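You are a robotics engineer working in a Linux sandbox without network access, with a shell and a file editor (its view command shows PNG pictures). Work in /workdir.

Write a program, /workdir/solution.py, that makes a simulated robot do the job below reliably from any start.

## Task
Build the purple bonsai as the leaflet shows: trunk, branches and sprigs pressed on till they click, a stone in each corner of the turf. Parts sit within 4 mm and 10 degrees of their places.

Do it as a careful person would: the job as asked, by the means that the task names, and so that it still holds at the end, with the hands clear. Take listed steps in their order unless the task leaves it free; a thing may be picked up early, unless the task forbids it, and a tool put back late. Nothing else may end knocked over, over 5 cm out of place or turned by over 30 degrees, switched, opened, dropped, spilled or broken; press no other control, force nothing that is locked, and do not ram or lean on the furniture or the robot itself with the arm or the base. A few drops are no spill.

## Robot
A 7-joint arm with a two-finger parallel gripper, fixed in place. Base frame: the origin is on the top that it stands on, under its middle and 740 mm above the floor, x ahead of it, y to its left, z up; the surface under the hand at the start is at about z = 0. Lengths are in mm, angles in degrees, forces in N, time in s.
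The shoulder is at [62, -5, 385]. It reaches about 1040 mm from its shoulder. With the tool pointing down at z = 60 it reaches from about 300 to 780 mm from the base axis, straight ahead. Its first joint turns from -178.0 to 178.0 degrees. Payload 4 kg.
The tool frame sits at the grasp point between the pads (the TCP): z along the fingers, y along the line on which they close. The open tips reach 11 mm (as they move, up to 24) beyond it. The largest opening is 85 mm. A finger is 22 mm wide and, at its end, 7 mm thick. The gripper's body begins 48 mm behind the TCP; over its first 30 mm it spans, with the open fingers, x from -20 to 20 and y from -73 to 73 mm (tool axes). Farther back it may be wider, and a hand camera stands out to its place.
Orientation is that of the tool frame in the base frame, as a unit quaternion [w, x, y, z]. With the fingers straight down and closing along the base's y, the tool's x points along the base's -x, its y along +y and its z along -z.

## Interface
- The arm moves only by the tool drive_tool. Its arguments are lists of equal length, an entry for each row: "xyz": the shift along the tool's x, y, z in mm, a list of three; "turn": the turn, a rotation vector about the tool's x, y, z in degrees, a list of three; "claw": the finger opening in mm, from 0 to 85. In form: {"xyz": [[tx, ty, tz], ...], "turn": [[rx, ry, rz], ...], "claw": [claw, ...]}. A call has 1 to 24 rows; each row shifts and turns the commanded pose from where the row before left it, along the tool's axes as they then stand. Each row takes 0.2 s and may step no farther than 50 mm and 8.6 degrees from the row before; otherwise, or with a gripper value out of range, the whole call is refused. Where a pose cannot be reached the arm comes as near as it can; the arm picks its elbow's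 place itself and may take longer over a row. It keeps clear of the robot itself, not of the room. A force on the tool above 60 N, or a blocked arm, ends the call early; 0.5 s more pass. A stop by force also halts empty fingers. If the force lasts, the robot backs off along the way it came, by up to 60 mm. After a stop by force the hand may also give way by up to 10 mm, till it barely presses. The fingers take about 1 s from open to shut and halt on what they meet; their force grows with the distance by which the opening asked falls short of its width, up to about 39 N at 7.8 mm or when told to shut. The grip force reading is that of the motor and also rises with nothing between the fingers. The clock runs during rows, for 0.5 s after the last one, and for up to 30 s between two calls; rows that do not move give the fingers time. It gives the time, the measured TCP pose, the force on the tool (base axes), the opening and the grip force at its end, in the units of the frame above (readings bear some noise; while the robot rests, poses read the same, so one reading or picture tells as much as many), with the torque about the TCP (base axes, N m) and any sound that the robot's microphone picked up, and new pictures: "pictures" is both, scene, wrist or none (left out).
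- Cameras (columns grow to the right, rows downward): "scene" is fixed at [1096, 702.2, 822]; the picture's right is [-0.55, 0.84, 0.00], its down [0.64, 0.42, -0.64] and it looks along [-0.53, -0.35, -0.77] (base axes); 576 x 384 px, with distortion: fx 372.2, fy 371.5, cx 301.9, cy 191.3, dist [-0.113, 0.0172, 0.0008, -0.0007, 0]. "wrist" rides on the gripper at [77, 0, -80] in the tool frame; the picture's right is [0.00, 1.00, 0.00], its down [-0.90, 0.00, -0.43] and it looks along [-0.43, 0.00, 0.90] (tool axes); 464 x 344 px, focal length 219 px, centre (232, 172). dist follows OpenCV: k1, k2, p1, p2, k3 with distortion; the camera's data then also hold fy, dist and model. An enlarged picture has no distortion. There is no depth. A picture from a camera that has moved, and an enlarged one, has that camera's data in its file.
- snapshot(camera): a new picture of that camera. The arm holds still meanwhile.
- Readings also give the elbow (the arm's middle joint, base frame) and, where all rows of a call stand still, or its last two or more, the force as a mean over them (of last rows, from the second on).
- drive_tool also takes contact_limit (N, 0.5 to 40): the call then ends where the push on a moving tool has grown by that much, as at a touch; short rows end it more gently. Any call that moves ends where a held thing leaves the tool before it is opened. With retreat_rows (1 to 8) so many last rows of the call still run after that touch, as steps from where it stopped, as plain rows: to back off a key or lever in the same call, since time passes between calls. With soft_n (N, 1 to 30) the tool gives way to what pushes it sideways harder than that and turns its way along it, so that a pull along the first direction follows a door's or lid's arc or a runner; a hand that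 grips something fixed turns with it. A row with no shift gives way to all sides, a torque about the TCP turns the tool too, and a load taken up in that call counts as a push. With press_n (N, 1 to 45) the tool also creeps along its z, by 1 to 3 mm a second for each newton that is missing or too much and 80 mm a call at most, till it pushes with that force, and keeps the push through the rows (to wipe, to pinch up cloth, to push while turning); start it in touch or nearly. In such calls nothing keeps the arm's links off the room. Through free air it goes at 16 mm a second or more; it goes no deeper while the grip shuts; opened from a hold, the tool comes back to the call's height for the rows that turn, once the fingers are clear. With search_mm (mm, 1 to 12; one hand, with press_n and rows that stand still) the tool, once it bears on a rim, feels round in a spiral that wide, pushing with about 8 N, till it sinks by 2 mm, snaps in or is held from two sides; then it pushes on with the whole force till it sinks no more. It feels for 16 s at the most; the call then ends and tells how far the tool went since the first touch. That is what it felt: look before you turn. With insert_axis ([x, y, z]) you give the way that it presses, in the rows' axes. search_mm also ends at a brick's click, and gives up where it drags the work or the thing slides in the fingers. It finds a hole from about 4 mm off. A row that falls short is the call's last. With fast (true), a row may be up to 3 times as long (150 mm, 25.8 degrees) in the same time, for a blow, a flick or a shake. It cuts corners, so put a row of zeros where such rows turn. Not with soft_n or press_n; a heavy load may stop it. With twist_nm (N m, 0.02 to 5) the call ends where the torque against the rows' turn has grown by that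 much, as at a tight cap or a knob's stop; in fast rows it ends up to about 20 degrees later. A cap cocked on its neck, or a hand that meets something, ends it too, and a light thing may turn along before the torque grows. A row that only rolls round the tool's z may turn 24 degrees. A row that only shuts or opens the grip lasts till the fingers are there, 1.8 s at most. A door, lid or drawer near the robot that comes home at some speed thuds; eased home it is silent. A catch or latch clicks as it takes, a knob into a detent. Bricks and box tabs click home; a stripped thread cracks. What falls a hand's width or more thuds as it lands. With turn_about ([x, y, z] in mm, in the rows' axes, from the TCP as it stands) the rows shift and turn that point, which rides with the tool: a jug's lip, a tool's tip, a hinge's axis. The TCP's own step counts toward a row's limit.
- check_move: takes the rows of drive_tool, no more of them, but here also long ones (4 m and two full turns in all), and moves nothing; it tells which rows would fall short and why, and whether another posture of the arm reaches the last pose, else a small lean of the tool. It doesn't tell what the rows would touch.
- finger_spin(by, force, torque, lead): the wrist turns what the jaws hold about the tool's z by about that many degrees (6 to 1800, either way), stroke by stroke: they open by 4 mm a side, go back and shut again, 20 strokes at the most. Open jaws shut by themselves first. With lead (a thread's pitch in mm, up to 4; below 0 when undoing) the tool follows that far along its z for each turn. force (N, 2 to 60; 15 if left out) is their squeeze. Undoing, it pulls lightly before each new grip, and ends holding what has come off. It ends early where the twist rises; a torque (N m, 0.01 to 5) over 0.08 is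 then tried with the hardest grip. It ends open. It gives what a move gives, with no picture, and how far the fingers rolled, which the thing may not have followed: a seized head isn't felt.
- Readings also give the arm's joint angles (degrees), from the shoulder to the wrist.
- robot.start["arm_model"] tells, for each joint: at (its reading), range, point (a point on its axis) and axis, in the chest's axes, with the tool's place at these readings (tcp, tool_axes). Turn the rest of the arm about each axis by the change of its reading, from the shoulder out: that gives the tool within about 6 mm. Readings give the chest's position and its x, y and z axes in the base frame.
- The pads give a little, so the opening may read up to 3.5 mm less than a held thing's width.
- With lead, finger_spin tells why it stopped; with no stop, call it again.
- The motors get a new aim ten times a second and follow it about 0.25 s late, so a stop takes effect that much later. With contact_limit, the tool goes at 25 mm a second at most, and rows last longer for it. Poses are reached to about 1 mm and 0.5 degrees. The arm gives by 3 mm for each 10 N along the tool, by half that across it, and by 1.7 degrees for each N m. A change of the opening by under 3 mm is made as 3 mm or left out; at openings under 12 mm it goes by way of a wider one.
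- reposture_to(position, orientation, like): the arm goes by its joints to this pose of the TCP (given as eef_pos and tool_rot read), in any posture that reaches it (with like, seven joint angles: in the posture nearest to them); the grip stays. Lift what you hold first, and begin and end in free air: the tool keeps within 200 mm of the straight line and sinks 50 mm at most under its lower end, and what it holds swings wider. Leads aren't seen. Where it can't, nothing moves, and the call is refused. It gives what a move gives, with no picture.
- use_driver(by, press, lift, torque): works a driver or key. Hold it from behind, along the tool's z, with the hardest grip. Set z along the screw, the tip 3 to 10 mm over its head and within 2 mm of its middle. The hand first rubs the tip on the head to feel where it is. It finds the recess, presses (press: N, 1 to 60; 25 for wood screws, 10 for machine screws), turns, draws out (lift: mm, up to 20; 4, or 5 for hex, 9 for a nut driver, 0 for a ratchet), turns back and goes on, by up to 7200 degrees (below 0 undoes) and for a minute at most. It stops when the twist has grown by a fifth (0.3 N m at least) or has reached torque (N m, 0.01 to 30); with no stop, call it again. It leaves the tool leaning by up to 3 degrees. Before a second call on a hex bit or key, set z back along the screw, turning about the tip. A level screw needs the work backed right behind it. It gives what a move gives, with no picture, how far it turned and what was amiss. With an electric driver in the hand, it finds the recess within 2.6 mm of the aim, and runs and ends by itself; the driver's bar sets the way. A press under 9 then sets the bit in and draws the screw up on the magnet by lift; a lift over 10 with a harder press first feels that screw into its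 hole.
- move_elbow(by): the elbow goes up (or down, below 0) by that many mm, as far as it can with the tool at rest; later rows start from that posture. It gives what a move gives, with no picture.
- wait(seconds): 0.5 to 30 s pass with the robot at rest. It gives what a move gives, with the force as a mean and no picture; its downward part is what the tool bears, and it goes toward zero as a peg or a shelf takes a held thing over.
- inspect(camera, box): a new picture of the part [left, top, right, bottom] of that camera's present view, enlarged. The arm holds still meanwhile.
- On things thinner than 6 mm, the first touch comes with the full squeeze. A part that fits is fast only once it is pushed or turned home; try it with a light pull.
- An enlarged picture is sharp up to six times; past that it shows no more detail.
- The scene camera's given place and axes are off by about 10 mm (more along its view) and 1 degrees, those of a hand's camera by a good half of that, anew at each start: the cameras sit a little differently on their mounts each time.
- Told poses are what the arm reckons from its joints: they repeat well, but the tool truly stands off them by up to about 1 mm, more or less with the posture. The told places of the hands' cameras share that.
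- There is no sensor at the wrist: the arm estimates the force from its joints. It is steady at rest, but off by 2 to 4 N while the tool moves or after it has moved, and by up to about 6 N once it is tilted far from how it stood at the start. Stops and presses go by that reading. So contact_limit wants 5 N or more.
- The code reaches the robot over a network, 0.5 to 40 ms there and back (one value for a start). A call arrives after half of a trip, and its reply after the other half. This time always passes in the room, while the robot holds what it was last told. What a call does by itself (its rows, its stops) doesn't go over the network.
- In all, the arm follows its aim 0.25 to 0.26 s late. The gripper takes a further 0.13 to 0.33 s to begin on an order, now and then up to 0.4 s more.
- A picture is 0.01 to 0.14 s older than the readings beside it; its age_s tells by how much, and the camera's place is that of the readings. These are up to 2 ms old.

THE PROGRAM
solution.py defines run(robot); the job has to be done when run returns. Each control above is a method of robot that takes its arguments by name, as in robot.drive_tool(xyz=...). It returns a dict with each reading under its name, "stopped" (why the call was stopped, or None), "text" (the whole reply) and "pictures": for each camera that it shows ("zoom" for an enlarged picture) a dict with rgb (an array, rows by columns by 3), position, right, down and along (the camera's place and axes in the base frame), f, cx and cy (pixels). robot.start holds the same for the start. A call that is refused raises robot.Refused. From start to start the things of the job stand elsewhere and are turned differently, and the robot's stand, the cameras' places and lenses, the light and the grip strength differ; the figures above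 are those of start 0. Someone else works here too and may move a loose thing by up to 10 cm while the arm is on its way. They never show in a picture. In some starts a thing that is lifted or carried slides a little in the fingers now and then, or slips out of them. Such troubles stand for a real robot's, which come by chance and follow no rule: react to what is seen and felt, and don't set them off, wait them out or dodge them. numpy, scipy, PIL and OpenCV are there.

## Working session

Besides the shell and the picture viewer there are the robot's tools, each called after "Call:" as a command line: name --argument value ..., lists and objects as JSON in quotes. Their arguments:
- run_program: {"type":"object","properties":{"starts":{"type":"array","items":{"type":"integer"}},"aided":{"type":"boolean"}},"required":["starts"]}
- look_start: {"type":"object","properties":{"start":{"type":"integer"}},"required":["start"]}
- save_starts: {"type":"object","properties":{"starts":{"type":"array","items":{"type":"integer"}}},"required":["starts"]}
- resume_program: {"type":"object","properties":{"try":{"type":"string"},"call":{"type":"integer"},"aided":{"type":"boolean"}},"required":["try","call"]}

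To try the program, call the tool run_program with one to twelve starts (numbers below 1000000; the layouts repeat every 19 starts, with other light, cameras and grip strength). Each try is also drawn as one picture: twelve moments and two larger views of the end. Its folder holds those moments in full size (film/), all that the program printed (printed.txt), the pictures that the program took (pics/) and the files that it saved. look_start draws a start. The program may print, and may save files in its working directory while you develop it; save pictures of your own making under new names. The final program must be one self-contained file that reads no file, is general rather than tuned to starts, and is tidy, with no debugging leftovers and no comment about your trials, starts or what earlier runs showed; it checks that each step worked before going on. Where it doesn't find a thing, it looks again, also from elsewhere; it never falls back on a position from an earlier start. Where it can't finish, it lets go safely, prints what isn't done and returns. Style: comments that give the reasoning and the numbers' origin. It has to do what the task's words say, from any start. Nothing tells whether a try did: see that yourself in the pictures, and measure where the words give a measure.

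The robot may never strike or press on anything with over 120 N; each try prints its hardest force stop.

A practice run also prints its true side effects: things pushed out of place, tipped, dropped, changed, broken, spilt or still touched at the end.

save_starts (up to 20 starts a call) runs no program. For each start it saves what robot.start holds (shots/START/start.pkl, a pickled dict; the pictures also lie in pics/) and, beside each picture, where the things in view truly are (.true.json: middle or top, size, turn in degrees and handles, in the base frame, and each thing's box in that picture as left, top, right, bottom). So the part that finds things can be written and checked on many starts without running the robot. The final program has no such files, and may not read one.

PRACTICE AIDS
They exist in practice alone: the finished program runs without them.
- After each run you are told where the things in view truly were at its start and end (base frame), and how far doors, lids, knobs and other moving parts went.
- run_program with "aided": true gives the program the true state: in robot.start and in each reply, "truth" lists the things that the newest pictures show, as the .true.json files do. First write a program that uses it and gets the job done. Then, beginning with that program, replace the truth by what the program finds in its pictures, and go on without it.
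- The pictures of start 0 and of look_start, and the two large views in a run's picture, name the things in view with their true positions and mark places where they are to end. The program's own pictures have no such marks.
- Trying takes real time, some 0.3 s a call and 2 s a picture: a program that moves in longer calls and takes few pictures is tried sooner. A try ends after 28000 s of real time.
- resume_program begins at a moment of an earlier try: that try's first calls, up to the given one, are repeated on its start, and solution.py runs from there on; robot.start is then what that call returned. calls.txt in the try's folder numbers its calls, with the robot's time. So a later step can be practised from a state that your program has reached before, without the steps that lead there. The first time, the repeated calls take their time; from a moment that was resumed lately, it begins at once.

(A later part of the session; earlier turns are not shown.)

```bash
cd /workdir && cat src/80_bench*
```

```text
# ---------------------------------------------------------------- the work bench: what is where, and moving over it

SPRIG_COUNT, PART_COUNT = 10, 18
BLACK_KINDS = (TRUNK, *BRANCHES.values())
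ALL_KINDS = (SPRIG, STONE, *BLACK_KINDS)
LEAFLET = Shape([("white", sheet((-210.4, 210.4), (5, 306)))])
STAND_SCREEN = screen_of([block((-97, 123), (-135, 220), (50, 104)), drum(60, 0, 100, 440, 55, count=8), drum(-55, 175, 100, 600, 35, count=8)])
POT = np.vstack([rounded(117, 72, 14, RIM + 1), rounded(117, 72, 14, 56), rounded(102, 57, 14, 0)])


class Bench:
    def __init__(self, robot):
        self.arm = Arm(robot)
        self.kin = self.arm.kin
        self.planter = self.table = self.leaflet = self.held = None
        self.boards, self.loose = [], []
        self.built = []  # the steps that are done
        self.surveyed, self.stale, self.counted = False, False, 0

    def tree(self):
        return [Part(step.kind, self.planter.pose @ step.seat) for step in self.built]

    def obstacles(self, without=None):
        """Till all things are found, the lowest 130 mm over the table count as taken, and the leaflet as larger."""
        doubt = 3 if self.surveyed else 35
        tent = np.vstack([sheet((-212 - doubt, 212 + doubt), (0, 308 + doubt)) - doubt * EY, block((-212, 212), (0, 260), [0])])
        rims = [chain_balls([(*a, 3), (*b, 3)], 8) for a, b in ((tent[0], tent[1]), (tent[1], tent[3]), (tent[3], tent[2]))]
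        walls = [[0, -1, 0, TABLE_DEPTH - 45], [-1, 0, 0, TABLE_HALF + 250]]  # the bamboo wall's rails; the side wall
        things = [thing for thing in (self.planter, *self.boards, *self.loose, *self.tree()) if thing is not without]
        blocks = [np.float32([[0, 0, 1, 0 if self.surveyed else -130]]), faces(apply(self.leaflet, tent)), *STAND_BLOCKS,
                  *(np.float32([wall] @ inv(self.table)) for wall in walls),
                  *(faces(apply(thing.pose, thing.kind.core)) for thing in things if thing.kind.core is not None)]
        balls = np.vstack([STAND_BALLS, placed_balls(self.leaflet, np.vstack(rims))] + [thing.balls for thing in things])
        if without is not None and without.on_peg:  # the peg inside it is in nobody's way
            balls = balls[norm(balls[:, :3] - apply(without.pose, [0, 0, 6])) > 13]
        return Obstacles(blocks, balls)

    def to_edge(self, points):
        """How far points are inside the table's edges."""
        x, y, _ = np.moveaxis(apply(inv(self.table), points), -1, 0)
        return np.minimum(TABLE_HALF - np.abs(x), np.minimum(y, TABLE_DEPTH - y))

    def in_planter(self, points, margin=0):
        return np.all(np.abs(apply(inv(self.planter.pose), points)[..., :2]) - margin < [110, 65], -1)

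    def travel(self, postures, tools, costs, obstacles):
        """To the cheapest of these tool poses that there is a way to, in about its posture. Returns its number, or
        None. What is carried keeps off the table's edges if it can, in case it should slip."""
        load = self.held.balls if self.held else None
        for wary in (True, False) if self.held else (False,):
            for k in np.argsort(costs)[:min(np.isfinite(costs).sum(), 6)]:
                q, miss = self.kin.refine(tools[k], postures[k])
                ends = np.array([self.arm.tool[:3, 3], tools[k, :3, 3]])

                def allowed(places):
                    return self.to_edge(places) > np.minimum(120, (self.to_edge(ends) - 25 + 0.15 * norm((places[:, None] - ends)[..., :2])).min(1))

                route = miss < 2 and find_route(self.kin, obstacles, self.arm.joints, q, round(self.arm.opening), load, allowed if wary else None)
                log("route", route and len(route), "miss %.1f" % miss, q.round(), wary)  # DEV
                if route:
                    self.arm.follow(route)
                    return k

    def vantage(self, target, distance, unlike=(), elevations=(88, 70, 55), rolled=False, steep=False):
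        """Shows the hand camera a target, from a side (or with a roll) unlike that of earlier views. The target is
        put 12 degrees above the picture's middle, away from the fingers."""
        obstacles = self.obstacles()
        sides = np.vstack([heading(np.arange(0, 360, 30.0 if e < 85 else 360), e) for e in elevations])
        sight = target + sides[:, None] * np.arange(55, distance, 12)[:, None]
        hidden = short_of(np.minimum(obstacles.ball_gap(sight, 0), obstacles.block_gap(sight)), 20) if self.surveyed else 0 * sides[:, 0]
        axes = frame_zy(-sides, EY)[:, None] @ axis_turns(UP, np.arange(0, 360, 30.0)) @ rot([-12, 0, 0])
        cameras = pose((target + distance * sides)[:, None], axes).reshape(-1, 4, 4)
        tools = cameras @ inv(self.arm.mount)
        cost, q = best_postures(self.kin, obstacles, [tools], self.arm.joints)
        cost += np.repeat(6 * hidden + 3 * steep * norm(sides[:, :2]), axes.shape[1]) + np.where(obstacles.hand_gap(tools, round(self.arm.opening)) > 25, 0, np.inf)
        for view in unlike:
            cost += 5 * short_of(angle_between(cameras[:, :3, 3] - target, view.pose[:3, 3] - target), 42)
            cost += 3 * rolled * short_of(angle_between(cameras[:, :3, 0], view.pose[:3, 0]), 80)
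        if self.travel(q, tools, cost, obstacles) is None:
            if distance > 450:
                raise Trouble("no place to look from")
            self.vantage(target, distance + 90, unlike, elevations, rolled, steep)

    def look_round(self, target, distance, radius, count, elevations=(88, 70, 55), from_above=False):
        views = []
        for _ in range(count):
            self.vantage(target, distance, views, elevations, steep=from_above and not views)
            views.append(self.arm.look(target, radius).behind([self.held] if self.held else []))
        return views

    def find_room(self, view):
        planter = self.planter.pose if self.planter else find_planter([view])
        leaflet = None if planter is None else find_leaflet([view], planter)
        if leaflet is not None:
            self.planter = self.planter or Part(PLANTER, planter, play=(15, 15, 0.5, 0.05, 0.05, 5))
            self.leaflet, self.table = leaflet, find_table([view], leaflet)
        return leaflet is not None

    def calibrate(self):
        """Finds the planter, and with it how the two cameras really sit. Returns the views."""
        arm = self.arm
        arm.glide(shifted(arm.aim, max(420 - arm.aim[2, 3], 20) * UP))  # the leaflet is 270 mm high
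        if not self.find_room(arm.scene) and not self.find_room(arm.look(camera="scene")):
            raise Trouble("the planter and the leaflet are not to be seen")
        DEV["tag"] = "cal"  # DEV
        views = []
        for distance in (400, 300, 260, 330, 260, 400):
            middle = apply(self.planter.pose, [0, 0, 60])
            self.vantage(middle, distance, views, rolled=True)
            views.append(arm.look(middle, 130 if distance < 400 else 220))
            if len(views) == 1 and (found := find_planter(views)) is not None:
                self.planter.pose = found
        arm.mount = fit([self.planter], views, (20, 15, 10, 6, 4, 3, 2, 1.2, 0.8, 0.6), NOMINAL_MOUNT)
        ends = self.planter.pose @ level_poses([0, 0, 0], 180)
        self.planter.pose = ends[probe_score(ends, DISC_PROBES, views).argmax()]
        arm.mount = fit([self.planter], views, mount=arm.mount)
        log("planter", self.planter.pose[:3, 3], azimuth_of(self.planter.pose[:3, 0]), "match", self.planter.match, probe_score(ends, DISC_PROBES, views), "mount", arm.mount[:3, 3])  # DEV
        if self.planter.match < 0.4:
            raise Trouble("the planter could not be measured")
        return views

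    def screened(self, views, pot=True):
        """The views, knowing what stands in the way of the loose parts."""
        screens = [STAND_SCREEN, screen_of([sheet((-215, 215), (0, 312))], self.leaflet)] + bool(pot) * [screen_of([POT], self.planter.pose)]
        return [view.behind(screens + self.tree()) for view in views]

    def assembly(self, play, pivot=(0, 0, 0)):
        """The planter and all that is on it, as one body. Stones lie less exactly, so they only hide things. A pin
        can still be made out through the outer leaves of a crown."""
        solids, limbs = [(COLOURS[colour], corners) for colour, corners in PLANTER.shape.solids], []
        for step in self.built:
            shape = sprig_shape(bush=0.75) if step.kind is SPRIG else step.kind.shape
            if step.kind is SPRIG:  # it covers its pin
                solids = [solid for solid in solids if solid[0] != "green" or norm(solid[1].mean(0) - step.seat[:3, 3]) > 15]
            solids += [("hidden" if step.kind is STONE else COLOURS[colour], apply(step.seat, corners)) for colour, corners in shape.solids]
            limbs += [placed_balls(step.seat, limb) for limb in shape.limbs]
        return Body(Shape(solids, limbs), self.planter.pose, play, pivot=pivot)

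    def follow_planter(self, views):
        """Finds the planter again, where it was or elsewhere."""
        found = find_planter(views)
        starts = [self.planter.pose, *([] if found is None else found @ level_poses([0, 0, 0], 180))]
        bodies = []
        for start in starts:
            if angle_between(start[:3, 0], self.planter.pose[:3, 0]) < 90:
                bodies.append(self.assembly((8, 8, 0.3, 0.05, 0.05, 4)))
                bodies[-1].pose = start
                fit(bodies[-1:], views, (12, 8, 5, 3, 2, 1.2, 0.8))
        log("follow planter", [(b.pose[:3, 3], b.match) for b in bodies])  # DEV
        best = max(bodies, key=lambda body: body.match)
        if best.match > 0.3:
            self.planter.pose = best.pose

    def watch_planter(self):
        """Someone may have moved the planter, or the hand may have dragged it. The scene camera tells."""
        DEV["tag"] = "watch"  # DEV
        middle, body = apply(self.planter.pose, [0, 0, 100]), self.assembly((4, 4, 0.3, 0.05, 0.05, 2))
        view = self.arm.look(middle, 170, "scene")
        fit([body], [view], (7, 5, 3, 2, 1.2, 0.8))
        log("watch", (body.pose - self.planter.pose)[:3, 3], "%.1f" % gap(body.pose, self.planter.pose)[1], "match %.2f" % body.match, body.seen)  # DEV
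        if body.seen > 40 and (body.match < 0.3 or np.any(np.greater(gap(body.pose, self.planter.pose), (4, 2)))):
            self.follow_planter([self.arm.look(middle, 300, "scene")])
            self.follow_planter(self.look_round(apply(self.planter.pose, [0, 0, 100]), 330, 160, 2))
            body, view.play = self.assembly(None), SCENE_DOUBT  # the tree shows that camera's own error better than the rim did
            fit([body], [view], (8, 5, 3, 2, 1.2, 0.8))
            self.arm.scene.pose = view.fitted if body.match > 0.45 else view.pose

    def survey(self, views=()):
        """Looks over both halves of the table with both cameras, and finds everything anew."""
        arm, halves = self.arm, []
        for x in (330, -370):
            DEV["tag"] = "near" if x > 0 else "far"  # DEV
            halves.append(self.look_round(apply(self.table, [x, 240, 20]), 420, 400, 3))
            DEV["tag"] = "scene"  # DEV
            close = arm.look(apply(self.planter.pose, [0, 0, 60]), 150, "scene")
            if not arm.scene_is_calibrated and (found := calibrate_scene(close, self.planter.pose)) is not None:
                arm.scene.pose, arm.scene_is_calibrated = found, True
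                self.find_room(arm.scene)
            halves[-1].append(arm.look(apply(self.table, [-x, 240, 20]), 300, "scene"))
        (*near, far_scene), (*far, near_scene) = halves
        if arm.scene_is_calibrated:
            far_scene.pose = arm.scene.pose
            near, far = near + [near_scene], far + [far_scene]
        if self.counted:
            self.follow_planter([*near, *far])
        leaflet = Body(LEAFLET, self.leaflet, (10, 10, 0.1, 0.1, 0.1, 2))
        fit([leaflet], [view.behind([screen_of([POT], self.planter.pose)]) for view in [*views, *near, *far]], (15, 10, 6, 4, 3, 2))
        log("leaflet match", leaflet.match, (leaflet.pose - self.leaflet)[:3, 3])  # DEV
        self.leaflet, self.surveyed = leaflet.pose, True
        boards = [find_board(kind, self.screened(some), apply(self.table, block(side * np.arange(100, 550, 20), np.arange(100, 450, 20), [0])))
                  for kind, some, side in zip(BOARDS, (near, far), (1, -1))]
        self.boards, self.loose = [board for board in boards if board], []
        self.take_stock([*views, *near, *far], apply(self.table, [0, 300, 0]), 800, ALL_KINDS)
        if self.built and sum(thing.kind is SPRIG for thing in self.loose + self.built) < SPRIG_COUNT:
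            self.search_tree()
        self.stale, self.counted = False, len(self.loose) + len(self.built)

    def search_tree(self):
        """A sprig that has dropped may be caught between the twigs."""
        DEV["tag"] = "tree"  # DEV
        views = self.look_round(apply(self.planter.pose, [0, 0, 170]), 330, 170, 3, (55, 42, 30))
        places = apply(self.planter.pose, block(np.arange(-150, 130, 7), np.arange(-80, 140, 7), np.arange(TURF + 33, 260, 33)))
        views = [view.behind(self.loose) for view in self.screened(views)]
        self.loose += [part for part in find_sprigs(views, places) if not any(norm(part.middle - other.middle) < 25 for other in self.tree())]

    def places(self, middle, radius):
        """A fine grid of points on the table, the boards and the turf, and which of them are in the planter."""
        places = around(middle * [1, 1, 0], radius, 7)
        on_leaflet, in_planter = apply(inv(self.leaflet), places), np.abs(apply(inv(self.planter.pose), places))
        inside = np.all(in_planter < [100, 55, 9], 1)
        free = inside | np.any(in_planter > [112, 67, 9], 1)
        free &= (self.to_edge(places) > -12) & (norm(places - middle * [1, 1, 0]) < radius)
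        free &= (np.abs(on_leaflet[:, 0]) > 212) | (on_leaflet[:, 1] < -5)
        for board in self.boards:
            places[np.all(np.abs(apply(inv(board.pose), places)) <= board.kind.core[-1], 1), 2] = BOARD_TOP
        places[inside, 2] = TURF
        return places[free], inside[free]

    def take_stock(self, views, middle, radius, kinds):
        """Finds the loose parts of these kinds round a point. They replace those that were thought to be there."""
        places, inside = self.places(middle, radius)
        outer, inner = self.screened(views), self.screened(views, pot=False)
        found, turf_too = [], bool(self.counted and inside.any())  # it is bare at first
        for kind, finder in ((SPRIG, find_sprigs), (STONE, find_stones)):
            if kind in kinds:
                found += finder(outer, places[~inside]) + (finder(inner, places[inside]) if turf_too else [])
        for some, level in [(outer, 0)] + [(inner, TURF)] * turf_too:  # the turf is dark and green too
            wanted = [kind for kind in BLACK_KINDS if kind in kinds and all(part.kind is not kind for part in self.built + found)]
            found += find_black_parts(wanted, some, level, lambda p: (self.to_edge(p) > 0) & (norm((p - middle)[:, :2]) < radius + 60)
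                                      & (self.in_planter(p, 40) | (level == 0))) if wanted else []
        found = [part for part in found if not any(overlap(part, other) for other in self.tree())]

        def outdated(old):
            in_sight = sum(view.probe("open", ring(old.middle, 12, 6)).min() > 0.5 for view in outer) >= 2
            return (any(new.kind is old.kind and (old.kind in BLACK_KINDS or norm(new.middle - old.middle) < 25) for new in found)
                    or old.kind in kinds and in_sight and norm((old.middle - middle)[:2]) < radius - 25)

        self.loose = [old for old in self.loose if not outdated(old)] + found
        for part in found:
            part.views = inner if part.middle[2] > TURF else outer
        log("stock", [(p.kind.name[:5], *p.middle.round().astype(int).tolist(), round(float(angle_between(p.pose[:3, 2], UP)))) for p in found], len(self.loose))  # DEV
        return found
```

```bash
cd /workdir && cat src/85_hold*
```

```text
# ---------------------------------------------------------------- taking, holding and laying down

EASE = 5  # how much wider than a part the fingers open to leave it


class Step:
    """One part's place on the planter or on its mate, and how far the peg or pin there goes into it."""

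    def __init__(self, name, kind, place, depth=0.0, mate=None):
        self.name, self.kind, self.place, self.depth, self.mate = name, kind, place, depth, mate
        self.measured = None  # where the part is seen to sit: the pegs leave it about 3 degrees of play
        self.fast = kind is STONE  # whether it needs no more pressing
        # The ways to leave it there: a sprig is round, and the rim may keep the fingers from setting a stone quite down.
        self.ways = level_poses([0, 0, 0], 15 if kind is SPRIG else 360)
        if kind is STONE:
            self.ways = pose(np.outer(np.arange(9), UP))

    @property
    def seat(self):
        """The part's pose in the planter's frame."""
        if self.measured is not None:
            return self.measured
        return self.place if self.mate is None else self.mate.seat @ self.place


def leaflet_steps():
    """In the leaflet's order. Within one of its pictures the lower pins come first, while the hand has room there."""
    trunk = Step("trunk", TRUNK, TRUNK_SEAT, 17.4)
    branches = {colour: Step(BRANCHES[colour].name, BRANCHES[colour], pose(top, rot(azimuth * UP)), PEG_LENGTH, trunk)
                for colour, (top, azimuth) in STUBS.items()}
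    steps = [*(Step(f"stone {k + 1}", STONE, place) for k, place in enumerate(STONE_PLACES)), trunk, *branches.values()]
    for mates in ((trunk, branches["blue"]), [branches["red"]], [branches["yellow"]]):
        sprigs = [Step(f"sprig {k + 1} on the {mate.name}", SPRIG, pose(pin), PIN_LENGTH, mate)
                  for mate in mates for k, pin in enumerate(mate.kind.pins)]
        steps += sorted(sprigs, key=lambda step: step.seat[2, 3])
    return steps


class Handler(Bench):
    def rate(self, poses, grips, obstacles, spare, least=1.2, way=UP):
        """Costs and postures (poses x grips) of the hand at a part that stands at one of these poses."""
        tools = np.reshape(poses, (-1, 1, 4, 4)) @ grips["tool"]
        widths = np.broadcast_to(grips["width"], tools.shape[:2])
        cost, q = rate_grips(self.kin, obstacles, tools.reshape(-1, 4, 4), widths.ravel(), spare, self.arm.joints, least, way)
        return cost.reshape(tools.shape[:2]), q.reshape(*tools.shape[:2], 7)

    def blindness(self, tools, q, seat, obstacles):
        """What it costs that the cameras cannot watch a sprig go on: the tree may hide the pin from the hand camera,
        the robot may hide it from the scene camera, or both may look the same way."""
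        pin, scene = apply(seat, 6 * UP), self.arm.scene.pose[:3, 3]
        sights = unit(apply(shifted(tools, 20 * UP), self.arm.mount[:3, 3]) - pin)
        hidden = short_of(obstacles.ball_gap(pin + sights[:, None] * np.arange(20, 110, 8)[:, None], 0), 6)
        beam = Obstacles(obstacles.blocks[:1], chain_balls([(*pin, 0), (*scene, 0)], 10))
        blocked = short_of(np.minimum(beam.hand_gap(tools, 42), beam.arm_gap(self.kin, q)), 12)
        return 3 * np.minimum(hidden, 1) + 2 * np.minimum(blocked + short_of(angle_between(sights, scene - pin), 70), 1)

    def seat_costs(self, step, without):
        """For each firm grip, the cost of putting the part in its place with it."""
        grips, stone, obstacles = step.kind.grips, step.kind is STONE, self.obstacles(without)
        seat = self.planter.pose @ step.seat @ (step.ways[-1] if stone else np.eye(4))
        (cost,), (q,) = self.rate(seat, grips, obstacles, EASE)
        if step.kind is SPRIG:  # grips that differ only by a turn about the stem serve alike
            cost += 0.5 * self.blindness(seat @ grips["tool"], q, seat, obstacles)
            family = np.unique(grips["tool"][:, 2].round(2) + 0.0, axis=0, return_inverse=True)[1].ravel()
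            cost = np.array([cost[family == k].min() for k in range(family.max() + 1)])[family]
        return cost + grips["cost"]

    def way_out(self, part):
        """The direction in which to lift a part: straight up, unless something overhangs it."""
        ways, obstacles = np.vstack([UP, *(heading(np.arange(0, 360, 45.0), e) for e in (60, 35))]), self.obstacles(part)
        room = np.min([obstacles.load_gap(shifted(part.pose, far * ways), part.kind.balls) for far in (12, 25, LIFT)], 0)
        return UP if part.on_peg else ways[np.argmin(short_of(room, 4) - ways[:, 2])]

    def pick_costs(self, part, grips):
        """Grips like those that have failed on the part cost more."""
        cost, q = self.rate(part.pose, grips, self.obstacles(part), part.kind.spare, 0 if part.kind is STONE else 1.2, self.way_out(part))
        cost[0] += part.on_peg * np.maximum(off_axis(grips["tool"]) - 10, 0) / 4  # pinched far from its socket, it tends to jam
        for tool in part.tried:
            cost[0] += 4 * (norm(grips["tool"][:, :3, 3] - tool[:3, 3]) < 12) * (angle_between(grips["tool"][:, :3, 1], tool[:3, 1]) < 20)
        return cost[0], q[0]

    def spread_out(self, kind, rests, obstacles, count=5, propped=False):
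        """These ways for a part to lie, turned every way on the places of the bare table that have the most room
        round them and are in easy reach, and what each costs for being near the table's edge. A branch may also be
        propped up all round the boards."""
        places = apply(self.table, block(np.arange(-540, 541, 20), np.arange(100, 500, 20), [0]))
        room = cKDTree(obstacles.balls[obstacles.balls[:, 2] < 250, :2]).query(places[:, :2])[0]
        merit = np.minimum(room, 130) - 0.3 * np.maximum(np.abs(norm(places[:, :2] - self.kin.shoulder[:2]) - 560) - 120, 0)
        merit -= 60 * short_of(self.to_edge(places), 180)
        merit[obstacles.block_gap((places + 12 * UP)[:, None]) < 10] = -np.inf
        spots = np.array(distinct(pose(places[np.argsort(-merit)]), count, 55, 0))
        rests = (level_poses(spots[:, :3, 3], 30)[:, None] @ rests).reshape(-1, 4, 4)
        if kind in BRANCHES.values() and propped:
            for board in self.boards:
                edge = loop_balls(rounded(*(board.kind.core[-1, :2] - 18), 1, 0), 0, 45)[:, :3]
                rests = np.vstack([rests, board.pose @ level_poses(edge, 30) @ kind.propped])
            rests = rests[self.to_edge(rests[:, :3, 3]) > 70]
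        rests = rests[obstacles.load_gap(shifted(rests, 9 * UP), kind.balls) > 6]
        return rests, 5 * short_of(self.to_edge(apply(rests, kind.middle)), 180)

    def locate(self, part):
        """Looks at a part from two sides, or more if its outline is not clear, and farther round if it is not there."""
        DEV["tag"] = "locate"  # DEV
        kind, views, new = part.kind, [], None
        for elevations in ((88, 70, 55, 42), (88, 70, 55, 42), (55, 42, 30), (70, 55, 42)):
            self.vantage(part.middle, 230, views, elevations, steep=kind is STONE and not views)
            views.append(self.arm.look(part.middle, kind.reach + 55))
            if len(views) > 1:
                found = [p for p in self.take_stock(views, part.middle, kind.reach + 40, {SPRIG, STONE, kind}) if p.kind is kind]
                new = min(found, key=lambda p: norm(p.middle - part.middle), default=None) or self.confirm(part, views)
                if new is not None:
                    fit([new], new.views, (5, 3, 2, 1.2, 0.8, 0.6))
                    log("located match %.2f" % new.match, new.seen); note_truth(new)  # DEV
                    if new.match > 0.45 and new.seen > 15:
                        break
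                elif len(views) > 2:
                    break
        if new is None:
            self.loose = [other for other in self.loose if other is not part]
            self.search(part.middle, kind.reach + 115)
            raise Trouble(f"the {kind.name} is not where it was")
        new.tried = part.tried if norm(new.middle - part.middle) < 6 else []
        new.failures = part.failures
        return new

    def confirm(self, part, views):
        """The finders expect things to lie on something level. One that sits askew on the tree is only fitted anew."""
        part.views = self.screened(views, pot=False)
        fit([part], part.views, (6, 4, 3, 2, 1.2, 0.8))
        if part.match > 0.4 and part.seen > 15 or part.kind is SPRIG and presence(part, part.views) > 0.5:
            self.loose += [] if part in self.loose else [part]
            return part

    def search(self, middle, radius):
        DEV["tag"] = "search"  # DEV
        self.take_stock(self.look_round(middle, 350, radius + 15, 3), middle, radius, ALL_KINDS)

    def plan_detour(self, part, seat_cost):
        """The ways to take a part and lay it down so that it can be taken better: grips, costs, postures,
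        and the rests with their onward costs."""
        kind, obstacles = part.kind, self.obstacles(part)
        # A sprig is round, so once it is held it counts as pinched along its y.
        finals = some_best(np.where((kind is not SPRIG) | (np.abs(kind.grips["tool"][:, 1, 1]) > 0.99), seat_cost, np.inf), 80)
        grips = {key: np.concatenate([kind.grips[key], column]) for key, column in loose_grips(self.kin, obstacles, part).items()}
        cost, q = self.pick_costs(part, grips)
        cost += grips["cost"]
        picks = some_best(cost, 60)
        if not len(picks) or not len(finals):
            raise Trouble(f"the {kind.name} is out of reach")
        grips, cost, q = subset(grips, picks), cost[picks], q[picks]
        held = dict(grips, tool=pose(axes=axis_turns(UP, (kind is SPRIG) * (90 - azimuth_of(grips["tool"][:, :3, 1])))) @ grips["tool"])
        for spots in (6, 35):
            rests, risk = self.spread_out(kind, kind.rests, obstacles, spots, part.failures < 4)
            total = self.rate(rests, held, obstacles, EASE)[0] + cost
            useful = some_best(total.min(1) + risk, 300)
            rests, total = rests[useful], total[useful]
            lying = pose(rests[:, :3, 3], frame_zy(rests[:, :3, 2], np.cross(UP, rests[:, :3, 2]))) if kind is SPRIG else rests
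            onward = (self.rate(lying, subset(kind.grips, finals), obstacles, kind.spare)[0] + seat_cost[finals]).min(1)
            # A poor rest may still lead to a better one, the more likely the nearer it is.
            onward = np.minimum(onward, 20 + norm(rests[:, :3, 3] - self.kin.shoulder) / 100) + risk[useful]
            total = (total + onward[:, None]).min(0, initial=np.inf)
            if total.min() < 16:
                break
        DEV["held"] = held  # DEV
        return grips, total, q, rests, onward

    def choose(self, step):
        """The loose part that is easiest to bring to this step's place, and what each grip costs there."""
        kind = step.kind
        parts = [part for part in self.loose if part.kind is kind]
        if not parts:
            self.stale = True
            raise Trouble(f"no {kind.name} is to be found")
        parts = [part for part in parts if self.in_planter(part.middle) and part.failures < 3][:1] or parts  # those are in the way
        seat_cost = self.seat_costs(step, parts[0] if len(parts) == 1 else None)
        costs = [self.pick_costs(part, kind.grips)[0] for part in parts]
        ranks = [min((cost + seat_cost).min(), cost.min() + 20, 60) + 4 * part.failures for cost, part in zip(costs, parts)]
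        log("ranks", np.array(ranks))  # DEV
        return parts[np.argmin(ranks)], seat_cost

    def fetch(self, step):
        """Takes a part for this step, if need be by way of laying it down otherwise. Returns when it is held ready."""
        kind = step.kind
        for _ in range(4):
            part, seat_cost = self.choose(step)
            part = self.locate(part)
            part.failures += 1  # this counts against it for as long as it is not in its place
            cost, q = self.pick_costs(part, kind.grips)
            log("pick", np.isfinite(cost).sum(), "seat", np.isfinite(seat_cost).sum(), "both", np.isfinite(cost + seat_cost).sum(), "best %.1f" % (cost + seat_cost).min())  # DEV
            direct = cost + seat_cost
            if direct.min() > 9:
                grips, detour, detour_q, rests, onward = self.plan_detour(part, seat_cost)
                log("detour %.1f" % detour.min(initial=99), len(detour), len(rests))  # DEV
                if detour.min(initial=np.inf) + 3 < direct.min():
                    self.pick(part, grips, detour, detour_q)
                    self.lay_down(rests, onward)
                    continue
            return self.pick(part, kind.grips, direct, q)
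        raise Trouble(f"the {kind.name} does not come to lie in a useful way")

    def grasp(self, part, grips, cost, q):
        """Shuts the fingers on a loose part with the cheapest grip that the arm can get to."""
        arm, kind = self.arm, part.kind
        arm.grip(grips["width"][np.argmin(cost)] + kind.spare)
        k = self.travel(q, part.pose @ grips["tool"] @ pose([0, 0, -BACK_OFF]), cost, self.obstacles())
        if k is None:
            raise Trouble(f"the {kind.name} is out of reach")
        grip, width = grips["tool"][k], grips["width"][k]
        arm.grip(width + kind.spare)
        part.tried = part.tried + [grip]
        log("grip", k, "cost %.1f" % cost[k], "width", width, "z in part", grip[:3, 2], "at", grip[:3, 3], "z", (part.pose @ grip)[:3, 2])  # DEV
        DEV["tag"] = "before"  # DEV
        view = self.screened([arm.look(part.middle, kind.reach + 12)], pot=part.middle[2] < TURF)
        before = part.pose  # DEV
        if presence(part, view) < 0.3:
            raise Trouble(f"the {kind.name} has been moved")
        fit([part], part.views + view, (5, 3, 2, 1.2, 0.8, 0.6))
        log("sharpened %.1f %.1f" % gap(before, part.pose), "match %.2f" % part.match, part.seen); note_truth(part)  # DEV
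        at = part.pose @ grip
        at = shifted(at, max(2.0 - apply(at, hand_corners(width))[:, 2].min(), 0) * UP)
        arm.glide(at @ pose([0, 0, -38]), 15)
        if not arm.line(at, 5, contact_limit=7) or gap(arm.tool, at)[0] < 2.5:
            arm.grip(0)
            arm.rest()
            # The pads read up to 3.5 mm under a part's width, limbs are knotty, a crown gives and a stone may turn.
            if max(width - (14 if kind in (SPRIG, STONE) else 7), 3) < arm.opening < width + 7:
                self.loose.remove(part)
                self.held = Part(kind, inv(arm.tool) @ part.pose, hold_play(kind))
                self.held.held, self.held.width, self.held.failures = True, self.width_held(kind), part.failures
                return
        arm.grip(width + kind.spare)
        arm.line(arm.aim @ pose([0, 0, -BACK_OFF]), 12)
        raise Trouble(f"the fingers did not get round the {kind.name}")

    def width_held(self, kind):
        """In steps of 3 mm, so that the few shapes of the hand can be kept. A crown springs back to 42 mm."""
        return max(3 * np.ceil(self.arm.opening / 3), 42 * (kind is SPRIG and self.arm.opening > 20))

    def pick(self, part, grips, cost, q):
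        arm = self.arm
        self.grasp(part, grips, cost, q)
        at = arm.aim
        if part.on_peg and off_axis(inv(self.held.pose)) > 14:  # rocked about its socket, it does not jam and take the board along
            for heights in np.arange(0, 16, 0.4).reshape(2, -1):
                arm.drive([nudged(at, np.r_[h * UP, 2.5 * heading(110 * h)], apply(part.pose, [0, 0, 6])) for h in heights])
        try:
            if arm.line(shifted(at, LIFT * self.way_out(part)), 5, contact_limit=25) and self.holding():
                raise Trouble(f"the {part.kind.name} does not come free")
            self.measure_held()
        except Trouble:
            if self.holding():  # what is badly held is not carried about
                arm.line(at, 3, contact_limit=8)
                self.loose.append(part)
                self.let_go()
            raise

    def holding(self):
        """Fingers that are told to shut end at 0 if nothing is between them."""
        self.arm.rest()
        return self.held is not None and self.arm.opening > 2.5

    def measure_held(self):
        """Finds out how the part sits in the fingers now."""
        arm, held = self.arm, self.held
        if not self.holding():
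            raise Trouble(f"the {held.kind.name} has slipped out of the fingers")
        DEV["tag"] = "held"  # DEV
        view = arm.look(apply(arm.tool, held.middle), held.kind.reach + 12)
        before = held.pose  # DEV
        found = find_in_hand(held, view, arm.opening)
        held.width = self.width_held(held.kind)
        log("in hand", (held.pose - before)[:3, 3], rotvec(held.pose[:3, :3] @ before[:3, :3].T), "match %.2f" % held.match, held.seen); note_truth(held, arm.tool)  # DEV
        if not found:
            raise Trouble(f"the {held.kind.name} is not to be made out in the fingers")

    def bring(self, goals, extra=0.0, watched=False):
        """Carries the held part over the best of these goals, and returns that."""
        held, obstacles = self.held, self.obstacles()
        tools = goals @ inv(held.pose)
        cost, q = rate_grips(self.kin, obstacles, tools, np.full(len(tools), held.width), EASE, self.arm.joints, -2)
        cost += extra + (self.blindness(tools, q, goals[0], obstacles) if watched else 0)
        log("bring", np.sort(cost)[:4], np.argmin(cost), watched and self.blindness(tools, q, goals[0], obstacles)[np.argmin(cost)])  # DEV
        k = self.travel(q, shifted(tools, LIFT * UP), cost, obstacles)
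        if k is None:
            raise Trouble(f"no way to carry the {held.kind.name} there")
        return goals[k]

    def let_go(self):
        arm = self.arm
        arm.grip((self.held.width if self.held.kind is SPRIG else arm.opening) + EASE)
        self.held = None
        arm.line(arm.aim @ pose([0, 0, -BACK_OFF]), 10)

    def lay_down(self, rests=(), onward=()):
        """Lays the held part down in one of these poses. Failing that, it is set down as it hangs in the fingers."""
        arm, held, kind = self.arm, self.held, self.held.kind
        hanging = pose(axes=arm.tool[:3, :3] @ held.pose[:3, :3])
        balls = placed_balls(hanging, kind.balls)
        hanging = shifted(hanging, -np.r_[apply(hanging, kind.middle)[:2], np.min(balls[:, 2] - balls[:, 3])])
        (steady, risk), (askew, more_risk) = (self.spread_out(kind, some, self.obstacles()) for some in (kind.rests, hanging[None]))
        rest = self.bring(np.array([*rests, *steady, *askew]), np.r_[onward, 40 + risk, 46 + more_risk])
        at = rest @ inv(held.pose)
        for _ in range(3):  # the force reading jumps as the arm sets off, and may stop it in mid air
            if not arm.line(shifted(at, -2 * UP), 3, contact_limit=6) or (arm.tool - at)[2, 3] < 3 or not self.holding():
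                break
        if not self.holding():
            raise Trouble(f"the {kind.name} has slipped out of the fingers")
        log("laid down at", (arm.tool - at)[:3, 3], rest[:3, 3], rest[:3, 2], "tilt %.0f" % angle_between(rest[:3, 2], UP))  # DEV
        self.loose.append(Part(kind, arm.tool @ held.pose))
        self.loose[-1].failures = held.failures
        self.let_go()

    def recover(self):
        """After a mishap: lays down what is still held, or looks for what has dropped."""
        if self.holding():
            self.arm.line(shifted(self.arm.tool, 25 * UP), 4, contact_limit=15)  # it may still be on a peg
            self.lay_down()
        elif self.held is not None:
            fallen, self.held = apply(self.arm.tool, self.held.middle), None
            self.arm.grip(30)
            self.search(fallen * [1, 1, 0] + 25 * UP, 200)


def off_axis(tools):
    """How far from the socket's axis grips (in the part's frame) pinch it."""
    return norm(apply(tools, [0, 0, 15])[..., :2])


def subset(grips, rows):
    return {key: column[rows] for key, column in grips.items()}


def some_best(cost, count):
    """Indices of finite costs: the best, and an even spread of the rest for variety."""
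    order = np.argsort(cost)[:np.isfinite(cost).sum()]
    rest = order[count // 2:]
    return np.r_[order[:count // 2], rest[::max(2 * len(rest) // count, 1)]].astype(int)
```

```bash
cd /workdir && cat src/20_vision*
```

```text
# ---------------------------------------------------------------- pictures and model fitting

# The hand camera's nominal place and axes (right, down, along) in the tool frame, from the robot's description.
NOMINAL_MOUNT = pose([77, 0, -80], frame_zy([-0.4305, 0, 0.9026], [-0.9026, 0, -0.4305]))
MOUNT_PLAY = np.array([6, 6, 12, 0.7, 0.7, 0.7])  # its mounting error, from the same source
ARM_PLAY = np.array([0.3, 0.3, 0.3, 0.05, 0.05, 0.05])  # how far a told tool pose is off, from posture to posture
SCENE_DOUBT = np.array([15, 15, 15, 1, 1, 1])  # the scene camera's mounting error
SCENE_PLAY = np.array([1, 1, 1, 0.1, 0.1, 0.1])  # what is left of it after calibrating

# For each colour, the mix of red, green and blue that drops across its outline against wood, turf or black.
COLOUR_MIX = {
    "black": (-0.7, -0.3, 0), "white": (0, 0.2, 0.8), "grey": (0.5, 0, 0.5), "green": (-1.0, 1.3, -0.3),
    "red": (0.8, -1.0, 0.2), "yellow": (0.4, 0.6, -1.2), "blue": (-0.7, 0, 0.7),
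    "stone": (0, 0, 0), "lilac": (0, 0, 0),  # told by their hue instead, as their shaded sides are darker than the table
    "hidden": (0, 0, 0),  # hides what is behind it, but its own outline is not trusted
}
COLOURS = list(COLOUR_MIX)


def colour_masks(rgb):
    """How far each pixel is inside each colour class. Ratios of channels stand changes of light: the wood has
    red : green : blue of about 1 : 0.83 : 0.61, its shadows are browner, and white has 1 : 0.97 : 0.9."""
    r, g, b = cv2.split(cv2.GaussianBlur(rgb, (0, 0), 0.6) + 5)
    bright = max(np.percentile(r[::4, ::4], 85), 150)
    warm = (b / r)[::4, ::4][(r > 0.6 * bright)[::4, ::4]]
    warm = warm[(warm > 0.45) & (warm < 0.76)]
    pale = 1.25 * np.clip(np.median(warm) if warm.size > 300 else 0.62, 0.57, 0.68)  # between wood and white, in this light
    # A stem has 1.45 : 1 : 1.3 in the light, but 1.35 to 1.8 : 1 : 0.97 in its crown's shade; leaves are deeper purple.
    lilac = np.maximum((np.minimum(r, b) / g - 1.1) / 0.07, np.minimum.reduce([(b / g - 0.86) / 0.06, (r / g - 1.24) / 0.06, (2.1 - r / b) / 0.2]))
    return dict(
        white=np.minimum.reduce([(b / r - pale) / 0.04, (r / g - 0.87) / 0.04, (g / bright - 0.55) / 0.08]),
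        black=np.minimum((0.55 - r / bright) / 0.08, (0.3 * r + 4 - np.abs(r - b)) / 5),
        wood=np.minimum.reduce([(pale - b / r) / 0.04, (1 - g / r) / 0.03, (g / r - 0.6) / 0.05, (r / bright - 0.4) / 0.08]),
        lilac=lilac,
        purple=(np.minimum(r, b) / g - 1.55) / 0.15,
        stem=np.minimum(lilac, (1.6 - (r + b) / 2 / g) / 0.07),
        pallor=b / r * np.clip(r / bright / 0.6, 0, 1),  # not a class: stones are paler than the table, boards less pale
        green=(g / np.maximum(r, b) - 1.07) / 0.07,
        red=np.minimum((r / np.maximum(g, b) - 1.85) / 0.2, (r - 60) / 15),
        yellow=np.minimum.reduce([(g / b - 2.1) / 0.25, (g / r - 0.68) / 0.04, (r - 70) / 15]),
        blue=np.minimum((b / r - 1.5) / 0.2, (g / r - 1.1) / 0.1))


class View:
    """A picture with its camera, the tool's pose at the time, and the body of the robot, which hides things in it.
    The scene camera has no mount on the hand."""

    def __init__(self, picture, screen, tool, mount=None):
        self.rgb = picture["rgb"].astype(np.float32)
        self.size = np.array(self.rgb.shape[1::-1])
        self.focal = np.array([picture["f"], picture.get("fy", picture["f"])])
        self.centre = np.array([picture["cx"], picture["cy"]]) - 0.5  # told from the corner of the first pixel
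        self.dist = np.array(picture.get("dist", [0] * 5), float)
        self.tool, self.screens, self.fixed = tool, [screen], mount is None
        self.pose = told_camera(picture) if self.fixed else tool @ mount
        self.play = SCENE_PLAY if self.fixed else ARM_PLAY
        self.masks = {}

    def behind(self, screens):
        """The same view with more things in it that only hide others."""
        view = copy(self)
        view.screens, view.masks = self.screens + screens, {}
        return view

    def mask(self, colour):
        """A picture that is 1 where the colour is, -1 where it is not, and 0 where the view is hidden."""
        if not self.masks:
            free = (paint(self, [])[0] < 0).astype(np.float32)
            self.masks = {name: np.clip(value, -1, 1) * free for name, value in colour_masks(self.rgb).items()}
            self.masks["open"] = free
        return self.masks[colour]

    def probe(self, colour, points, leeway=0):
        """The colour's mask at these points; 0 outside the picture. With leeway, it falls off over so many mm."""
        pixels, depth = self.project(points)
        if not leeway:
            return sample(self.mask(colour), pixels, 0) * (depth > 5)
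        if (colour, "distance") not in self.masks:
            self.masks[colour, "distance"] = cv2.distanceTransform((self.mask(colour) <= 0).astype(np.uint8), cv2.DIST_L2, 3)
        miss = sample(self.masks[colour, "distance"], pixels) * depth / self.focal[0]
        return np.maximum(1 - 2 * miss / leeway, -1) * self.probe("open", points)

    def blobs(self, colour, least=3):
        """Middles and areas of the patches of a colour, the largest first."""
        _, _, stats, middles = cv2.connectedComponentsWithStats((self.mask(colour) > 0).astype(np.uint8))
        order = 1 + np.argsort(-stats[1:, cv2.CC_STAT_AREA])
        order = order[stats[order, cv2.CC_STAT_AREA] >= least]
        return middles[order], stats[order, cv2.CC_STAT_AREA]

    def project(self, points):
        """Pixels and depths of points."""
        local = (points - self.pose[:3, 3]) @ self.pose[:3, :3]
        depth = local[..., 2]
        flat = local[..., :2] / np.maximum(depth, 1.0)[..., None]
        if self.dist.any():
            r2 = np.minimum(np.sum(flat ** 2, -1, keepdims=True), 2.0)
            flat = flat * (1 + self.dist[0] * r2 + self.dist[1] * r2 ** 2)
        return flat * self.focal + self.centre, depth

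    def rays(self, pixels):
        bent = (np.asarray(pixels, float) - self.centre) / self.focal
        flat = bent
        for _ in range(8 if self.dist.any() else 0):
            r2 = np.sum(flat ** 2, -1, keepdims=True)
            flat = bent / (1 + self.dist[0] * r2 + self.dist[1] * r2 ** 2)
        return unit(np.concatenate([flat, np.ones_like(flat[..., :1])], -1) @ self.pose[:3, :3].T)

    def on_level(self, pixels, z):
        """Where the rays of these pixels meet the level z."""
        rays = self.rays(pixels)
        return self.pose[:3, 3] + rays * ((z - self.pose[2, 3]) / np.minimum(rays[..., 2], -0.02))[..., None]

    def shows(self, points, border=2):
        pixels, depth = self.project(points)
        return (depth > 5) & np.all((pixels >= border) & (pixels <= self.size - 1 - border), -1)


def told_camera(picture):
    axes = np.stack([picture["right"], picture["down"], picture["along"]], 1)
    return pose(picture["position"], Rotation.from_matrix(axes).as_matrix())


def sample(image, pixels, outside=None):
    """The image's values at pixel positions of any shape, interpolated."""
    flat = np.ascontiguousarray(np.clip(pixels, -1e4, 1e4), np.float32).reshape(-1, 2)
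    width = 1024  # remap wants a two-dimensional map of moderate size
    grid = np.zeros((len(flat) // width + 1, width, 2), np.float32)
    grid.reshape(-1, 2)[:len(flat)] = flat
    mode = dict(borderMode=cv2.BORDER_REPLICATE) if outside is None else dict(borderValue=(outside,) * 4)
    values = cv2.remap(image, grid, None, cv2.INTER_LINEAR, **mode)
    return values.reshape((-1,) + image.shape[2:])[:len(flat)].reshape(pixels.shape[:-1] + image.shape[2:])


def ring(centre, radius, count=32):
    return np.asarray(centre, float) + radius * heading(np.arange(count) * 360.0 / count)


def drum(x, y, low, high, radius, top_radius=None, count=32):
    """The corners of an upright cylinder or cone."""
    return np.vstack([ring([x, y, low], radius, count), ring([x, y, high], top_radius or radius, count)])


def block(xs, ys, zs):
    return np.array([[x, y, z] for x in xs for y in ys for z in zs], float)


class Shape:
    """What a thing looks like: convex solids (colour, corners) and black limbs, chains of balls (x, y, z, radius)."""

    def __init__(self, solids, limbs=()):
        self.solids = [(COLOURS.index(colour), np.asarray(corners, float)) for colour, corners in solids]
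        self.limbs = [np.asarray(limb, float) for limb in limbs]

    def pieces(self, eye):
        """Convex pieces (colour, corners) that have the thing's outline as seen from this point of its frame."""
        out = list(self.solids)
        circle = ring([0, 0, 0], 1.0, 16)
        for limb in self.limbs:
            facing = frame_zy(limb[:, :3] - eye, unit([0.31, 0.83, 0.47]))
            discs = limb[:, None, :3] + limb[:, 3, None, None] * (circle @ np.swapaxes(facing, 1, 2))
            out += [(COLOURS.index("black"), discs[k:k + 2].reshape(-1, 3)) for k in range(len(limb) - 1)]
        return out


class Body:
    """A shape at a pose: in the base frame or, if held, in the tool frame. A fit may move it by about `play`
    (three shifts, three turns, one standard deviation, along its frame's parent axes); None keeps it still."""

    def __init__(self, shape, at, play=None, held=False, pivot=(0, 0, 0)):
        self.shape, self.pose, self.held, self.pivot = shape, at, held, np.array(pivot, float)
        self.play = None if play is None else np.array(play, float)
        self.focus = np.inf  # only the outline within this distance of the pivot counts
        self.match, self.seen, self.seen_in = 0.0, 0, []

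    def placed(self, view):
        return view.tool @ self.pose if self.held else self.pose


def screen_of(solids, at=np.eye(4), held=False):
    return Body(Shape([("hidden", corners) for corners in solids]), at, held=held)


def paint(view, bodies):
    """Paints the pieces of the bodies and the view's screens from far to near. Returns the picture of piece numbers (-1: none) and the pieces
    as (body number, piece number, colour, corners, pixels, outline's corner numbers)."""
    pieces = []
    for number, body in enumerate(bodies + view.screens):
        T = body.placed(view)
        for index, (colour, corners) in enumerate(body.shape.pieces(apply(inv(T), view.pose[:3, 3]))):
            colour = colour if number < len(bodies) else COLOURS.index("hidden")
            corners = apply(T, corners)
            pixels, depth = view.project(corners)
            if depth.min() > 5 and (pixels.max(0) > 0).all() and (pixels.min(0) < view.size).all():
                hull = cv2.convexHull(pixels.astype(np.float32), returnPoints=False)[:, 0]
                pieces.append((norm(corners - view.pose[:3, 3]).max(), (number, index, colour, corners, pixels, hull)))
    pieces = [piece for _, piece in sorted(pieces, key=lambda p: -p[0])]
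    label = np.full(view.size[::-1], -1, np.int32)
    for k, (_, _, _, _, pixels, hull) in enumerate(pieces):
        cv2.fillConvexPoly(label, np.round(np.clip(pixels[hull], -3e4, 3e4) * 16).astype(np.int32), k, shift=4)
    return label, pieces


def outline(view, bodies, spacing=4.0):
    """Points along the visible outlines, a few pixels apart, as a dict of arrays; None if there are none."""
    label, pieces = paint(view, bodies)
    rows = []
    for k, (number, index, colour, corners, pixels, hull) in enumerate(pieces):
        if COLOURS[colour] == "hidden" or len(hull) < 3:
            continue
        after = np.roll(hull, -1)
        side = pixels[after] - pixels[hull]
        length = norm(side)
        ends = np.cumsum(length)
        along = np.arange((k * 0.618 % 1) * spacing, ends[-1], spacing)
        edge = np.searchsorted(ends, along)
        share = 1 - (ends[edge] - along) / np.maximum(length[edge], 1e-9)
        rows.append(np.column_stack([
            corners[hull[edge]] + share[:, None] * (corners[after[edge]] - corners[hull[edge]]),
            unit(side[edge, ::-1] * [1, -1]), np.tile([number, index, colour], (len(edge), 1)),
            hull[edge], after[edge], share]))
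    if not rows:
        return None
    rows = np.vstack(rows)
    rows = rows[view.shows(rows[:, :3], 5)]
    pixels, normal, colour = view.project(rows[:, :3])[0], rows[:, 3:5], rows[:, 7]
    colour_of = np.array([p[2] for p in pieces] + [-1])

    def colour_at(offset):
        u, v = np.round(pixels + offset * normal).astype(int).T
        return colour_of[label[v, u]]

    # Only edges count that have the piece's colour on their inside and another one outside.
    outside, hidden = colour_at(1.6), COLOURS.index("hidden")
    keep = (colour_at(-1.2) == colour) & (outside != hidden) & (outside != colour) & (colour_at(3.5) != colour)
    if not keep.any():
        return None
    rows, mixes = rows[keep], np.array(list(COLOUR_MIX.values()))
    return dict(point=rows[:, :3], normal=rows[:, 3:5], body=rows[:, 5].astype(int), piece=rows[:, 6].astype(int),
                stone=rows[:, 7] == COLOURS.index("stone"), lilac=rows[:, 7] == COLOURS.index("lilac"),
                mix=mixes[rows[:, 7].astype(int)] - mixes[outside[keep]], corners=rows[:, 8:10].astype(int), share=rows[:, 10])


def measure_outline(view, bodies, reach):
    """The outline's points, each with how far outside it (pixels, within reach mm) the picture has its edge,
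    how clear that edge is (0 to 1) and how that distance changes as the point moves (pixels per mm)."""
    o = outline(view, bodies)
    if o is None:
        return None
    pixels, depth = view.project(o["point"])
    o["scale"] = view.focal[0] / depth
    step = np.maximum(reach * o["scale"] / 10, 0.4)
    ticks = np.arange(-12, 13)
    line = sample(view.rgb, pixels[:, None] + (step[:, None] * ticks)[..., None] * o["normal"][:, None])

    def fall(profile):
        return np.pad(profile[:, :-4] + profile[:, 1:-3] - profile[:, 3:-1] - profile[:, 4:], ((0, 0), (2, 2)), "edge") / 2

    drop = fall(np.einsum("nkc,nc->nk", line, o["mix"]))
    r, g, b = (line[o["stone"]] + 5).transpose(2, 0, 1)
    drop[o["stone"]] = 250 * fall(b / np.maximum(r, g)) + 0.3 * np.abs(fall(g))
    r, g, b = (line[o["lilac"]] + 8).transpose(2, 0, 1)
    hue = 200 * fall((r + b) / 2 / g)
    drop[o["lilac"]] = hue + np.clip(0.4 * np.abs(fall(g)), 0, 3 * np.maximum(hue, 0))
    best = np.clip(np.argmax(drop * np.exp(-0.5 * (ticks / 9) ** 2), 1), 3, 21)
    left, middle, right = (drop[np.arange(len(best)), best + k] for k in (-1, 0, 1))
    fine = np.clip(0.5 * (right - left) / np.maximum(2 * middle - left - right, 1e-3), -1, 1)
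    o["offset"] = (ticks[best] + fine) * step
    o["clear"] = np.clip((middle / np.minimum(step / 0.7, 1) - 8) / 30, 0, 1)  # grain makes drops of up to 8 levels
    slope = np.sum(o["normal"] * (pixels - view.centre) / view.focal, 1)
    o["pull"] = o["scale"][:, None] * (np.column_stack([o["normal"], -slope]) @ view.pose[:3, :3].T)
    return o


def twist_rows(o, rows, about, axes=np.eye(3)):
    """How the offsets of these rows change with a shift (mm) and a turn (degrees) about a point, along given axes."""
    pull = o["pull"][rows]
    return np.hstack([pull @ axes, np.radians(np.cross(o["point"][rows] - about, pull)) @ axes])


def fit(bodies, views, reaches=(3, 2, 1.2, 0.8, 0.6), mount=None):
    """Moves the bodies till their outlines lie on the pictures' edges, searching less far in each round.
    Each view's camera may give a little. With a mount, that is fitted too and returned."""
    count = len(bodies)
    first_view = 6 * count + 6
    # Blur fattens a view's outlines by some 0.4 pixels, and a grip makes a sprig's stem look up to 0.6 mm leaner.
    play = np.concatenate([np.full(6, 1e-4) if b.play is None else b.play for b in bodies]
                          + [MOUNT_PLAY if mount is not None else np.full(6, 1e-4)]
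                          + [np.r_[view.play, 0.4, 0.6] for view in views])
    state = np.zeros(len(play))
    starts, tools = [b.pose for b in bodies], [v.tool for v in views]
    cameras = [v.pose for v in views]
    first_mount = mount
    for reach in list(reaches) + [None]:
        H, g = np.diag(play ** -2.0), -state / play ** 2
        good, seen = np.zeros((2, len(views), count))
        for k, view in enumerate(views):
            o = measure_outline(view, bodies, reach or reaches[-1])
            if o is None:
                continue
            J = np.zeros((len(o["offset"]), len(play)))
            column, counts = first_view + 8 * k, np.ones(len(J), bool)
            for number, body in enumerate(bodies):
                rows, pivot = o["body"] == number, apply(body.placed(view), body.pivot)
                counts[rows] = norm(o["point"][rows] - pivot) < body.focus
                J[rows, 6 * number:6 * number + 6] = twist_rows(o, rows, pivot, view.tool[:3, :3] if body.held else np.eye(3))
                if view.fixed or not body.held:
                    J[rows, column:column + 6] = -twist_rows(o, rows, (cameras[k] if view.fixed else tools[k])[:3, 3])
                J[rows, column + 7] = body.held * o["lilac"][rows] * o["scale"][rows]
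            if not view.fixed:
                J[:, 6 * count:first_view] = -twist_rows(o, slice(None), view.pose[:3, 3], view.tool[:3, :3])
            J[:, column + 6] = np.hypot(1, 0.6 * o["scale"])  # the models too are fat or lean, by some 0.2 mm
            error = o["offset"] - J[:, column + 6:column + 8] @ state[column + 6:column + 8]
            width = np.maximum(0.3 * (reach or reaches[-1]) * o["scale"], 0.5)
            weight = counts * o["clear"] / (1 + (error / width) ** 2) ** 2 / np.maximum(width, 1.0) ** 2
            H += J.T @ (J * weight[:, None])
            g += J.T @ (weight * error)
            np.add.at(good[k], o["body"], counts & (o["clear"] > 0.2) & (np.abs(error) < np.maximum(0.55 * o["scale"], 0.9)))
            np.add.at(seen[k], o["body"], counts)
        if reach is None:
            break
        state += np.linalg.solve(H, g)
        for number, body in enumerate(bodies):
            body.pose = nudged(starts[number], state[6 * number:6 * number + 6], apply(starts[number], body.pivot))
        if mount is not None:
            mount = nudged(first_mount, state[6 * count:first_view])
        for k, view in enumerate(views):
            give = state[first_view + 8 * k:]
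            if view.fixed:
                view.pose = nudged(cameras[k], give)
            else:
                view.tool = nudged(tools[k], give)
                view.pose = view.tool @ (inv(tools[k]) @ cameras[k] if mount is None else mount)
    for number, body in enumerate(bodies):
        body.seen, body.seen_in = int(seen[:, number].sum()), good[:, number].astype(int)
        body.match = good[:, number].sum() / max(body.seen, 1)
    DEV["H"] = H  # DEV
    for view, tool, camera in zip(views, tools, cameras):
        view.fitted = view.pose
        view.tool, view.pose = tool, camera if mount is None or view.fixed else tool @ mount
    return mount
```

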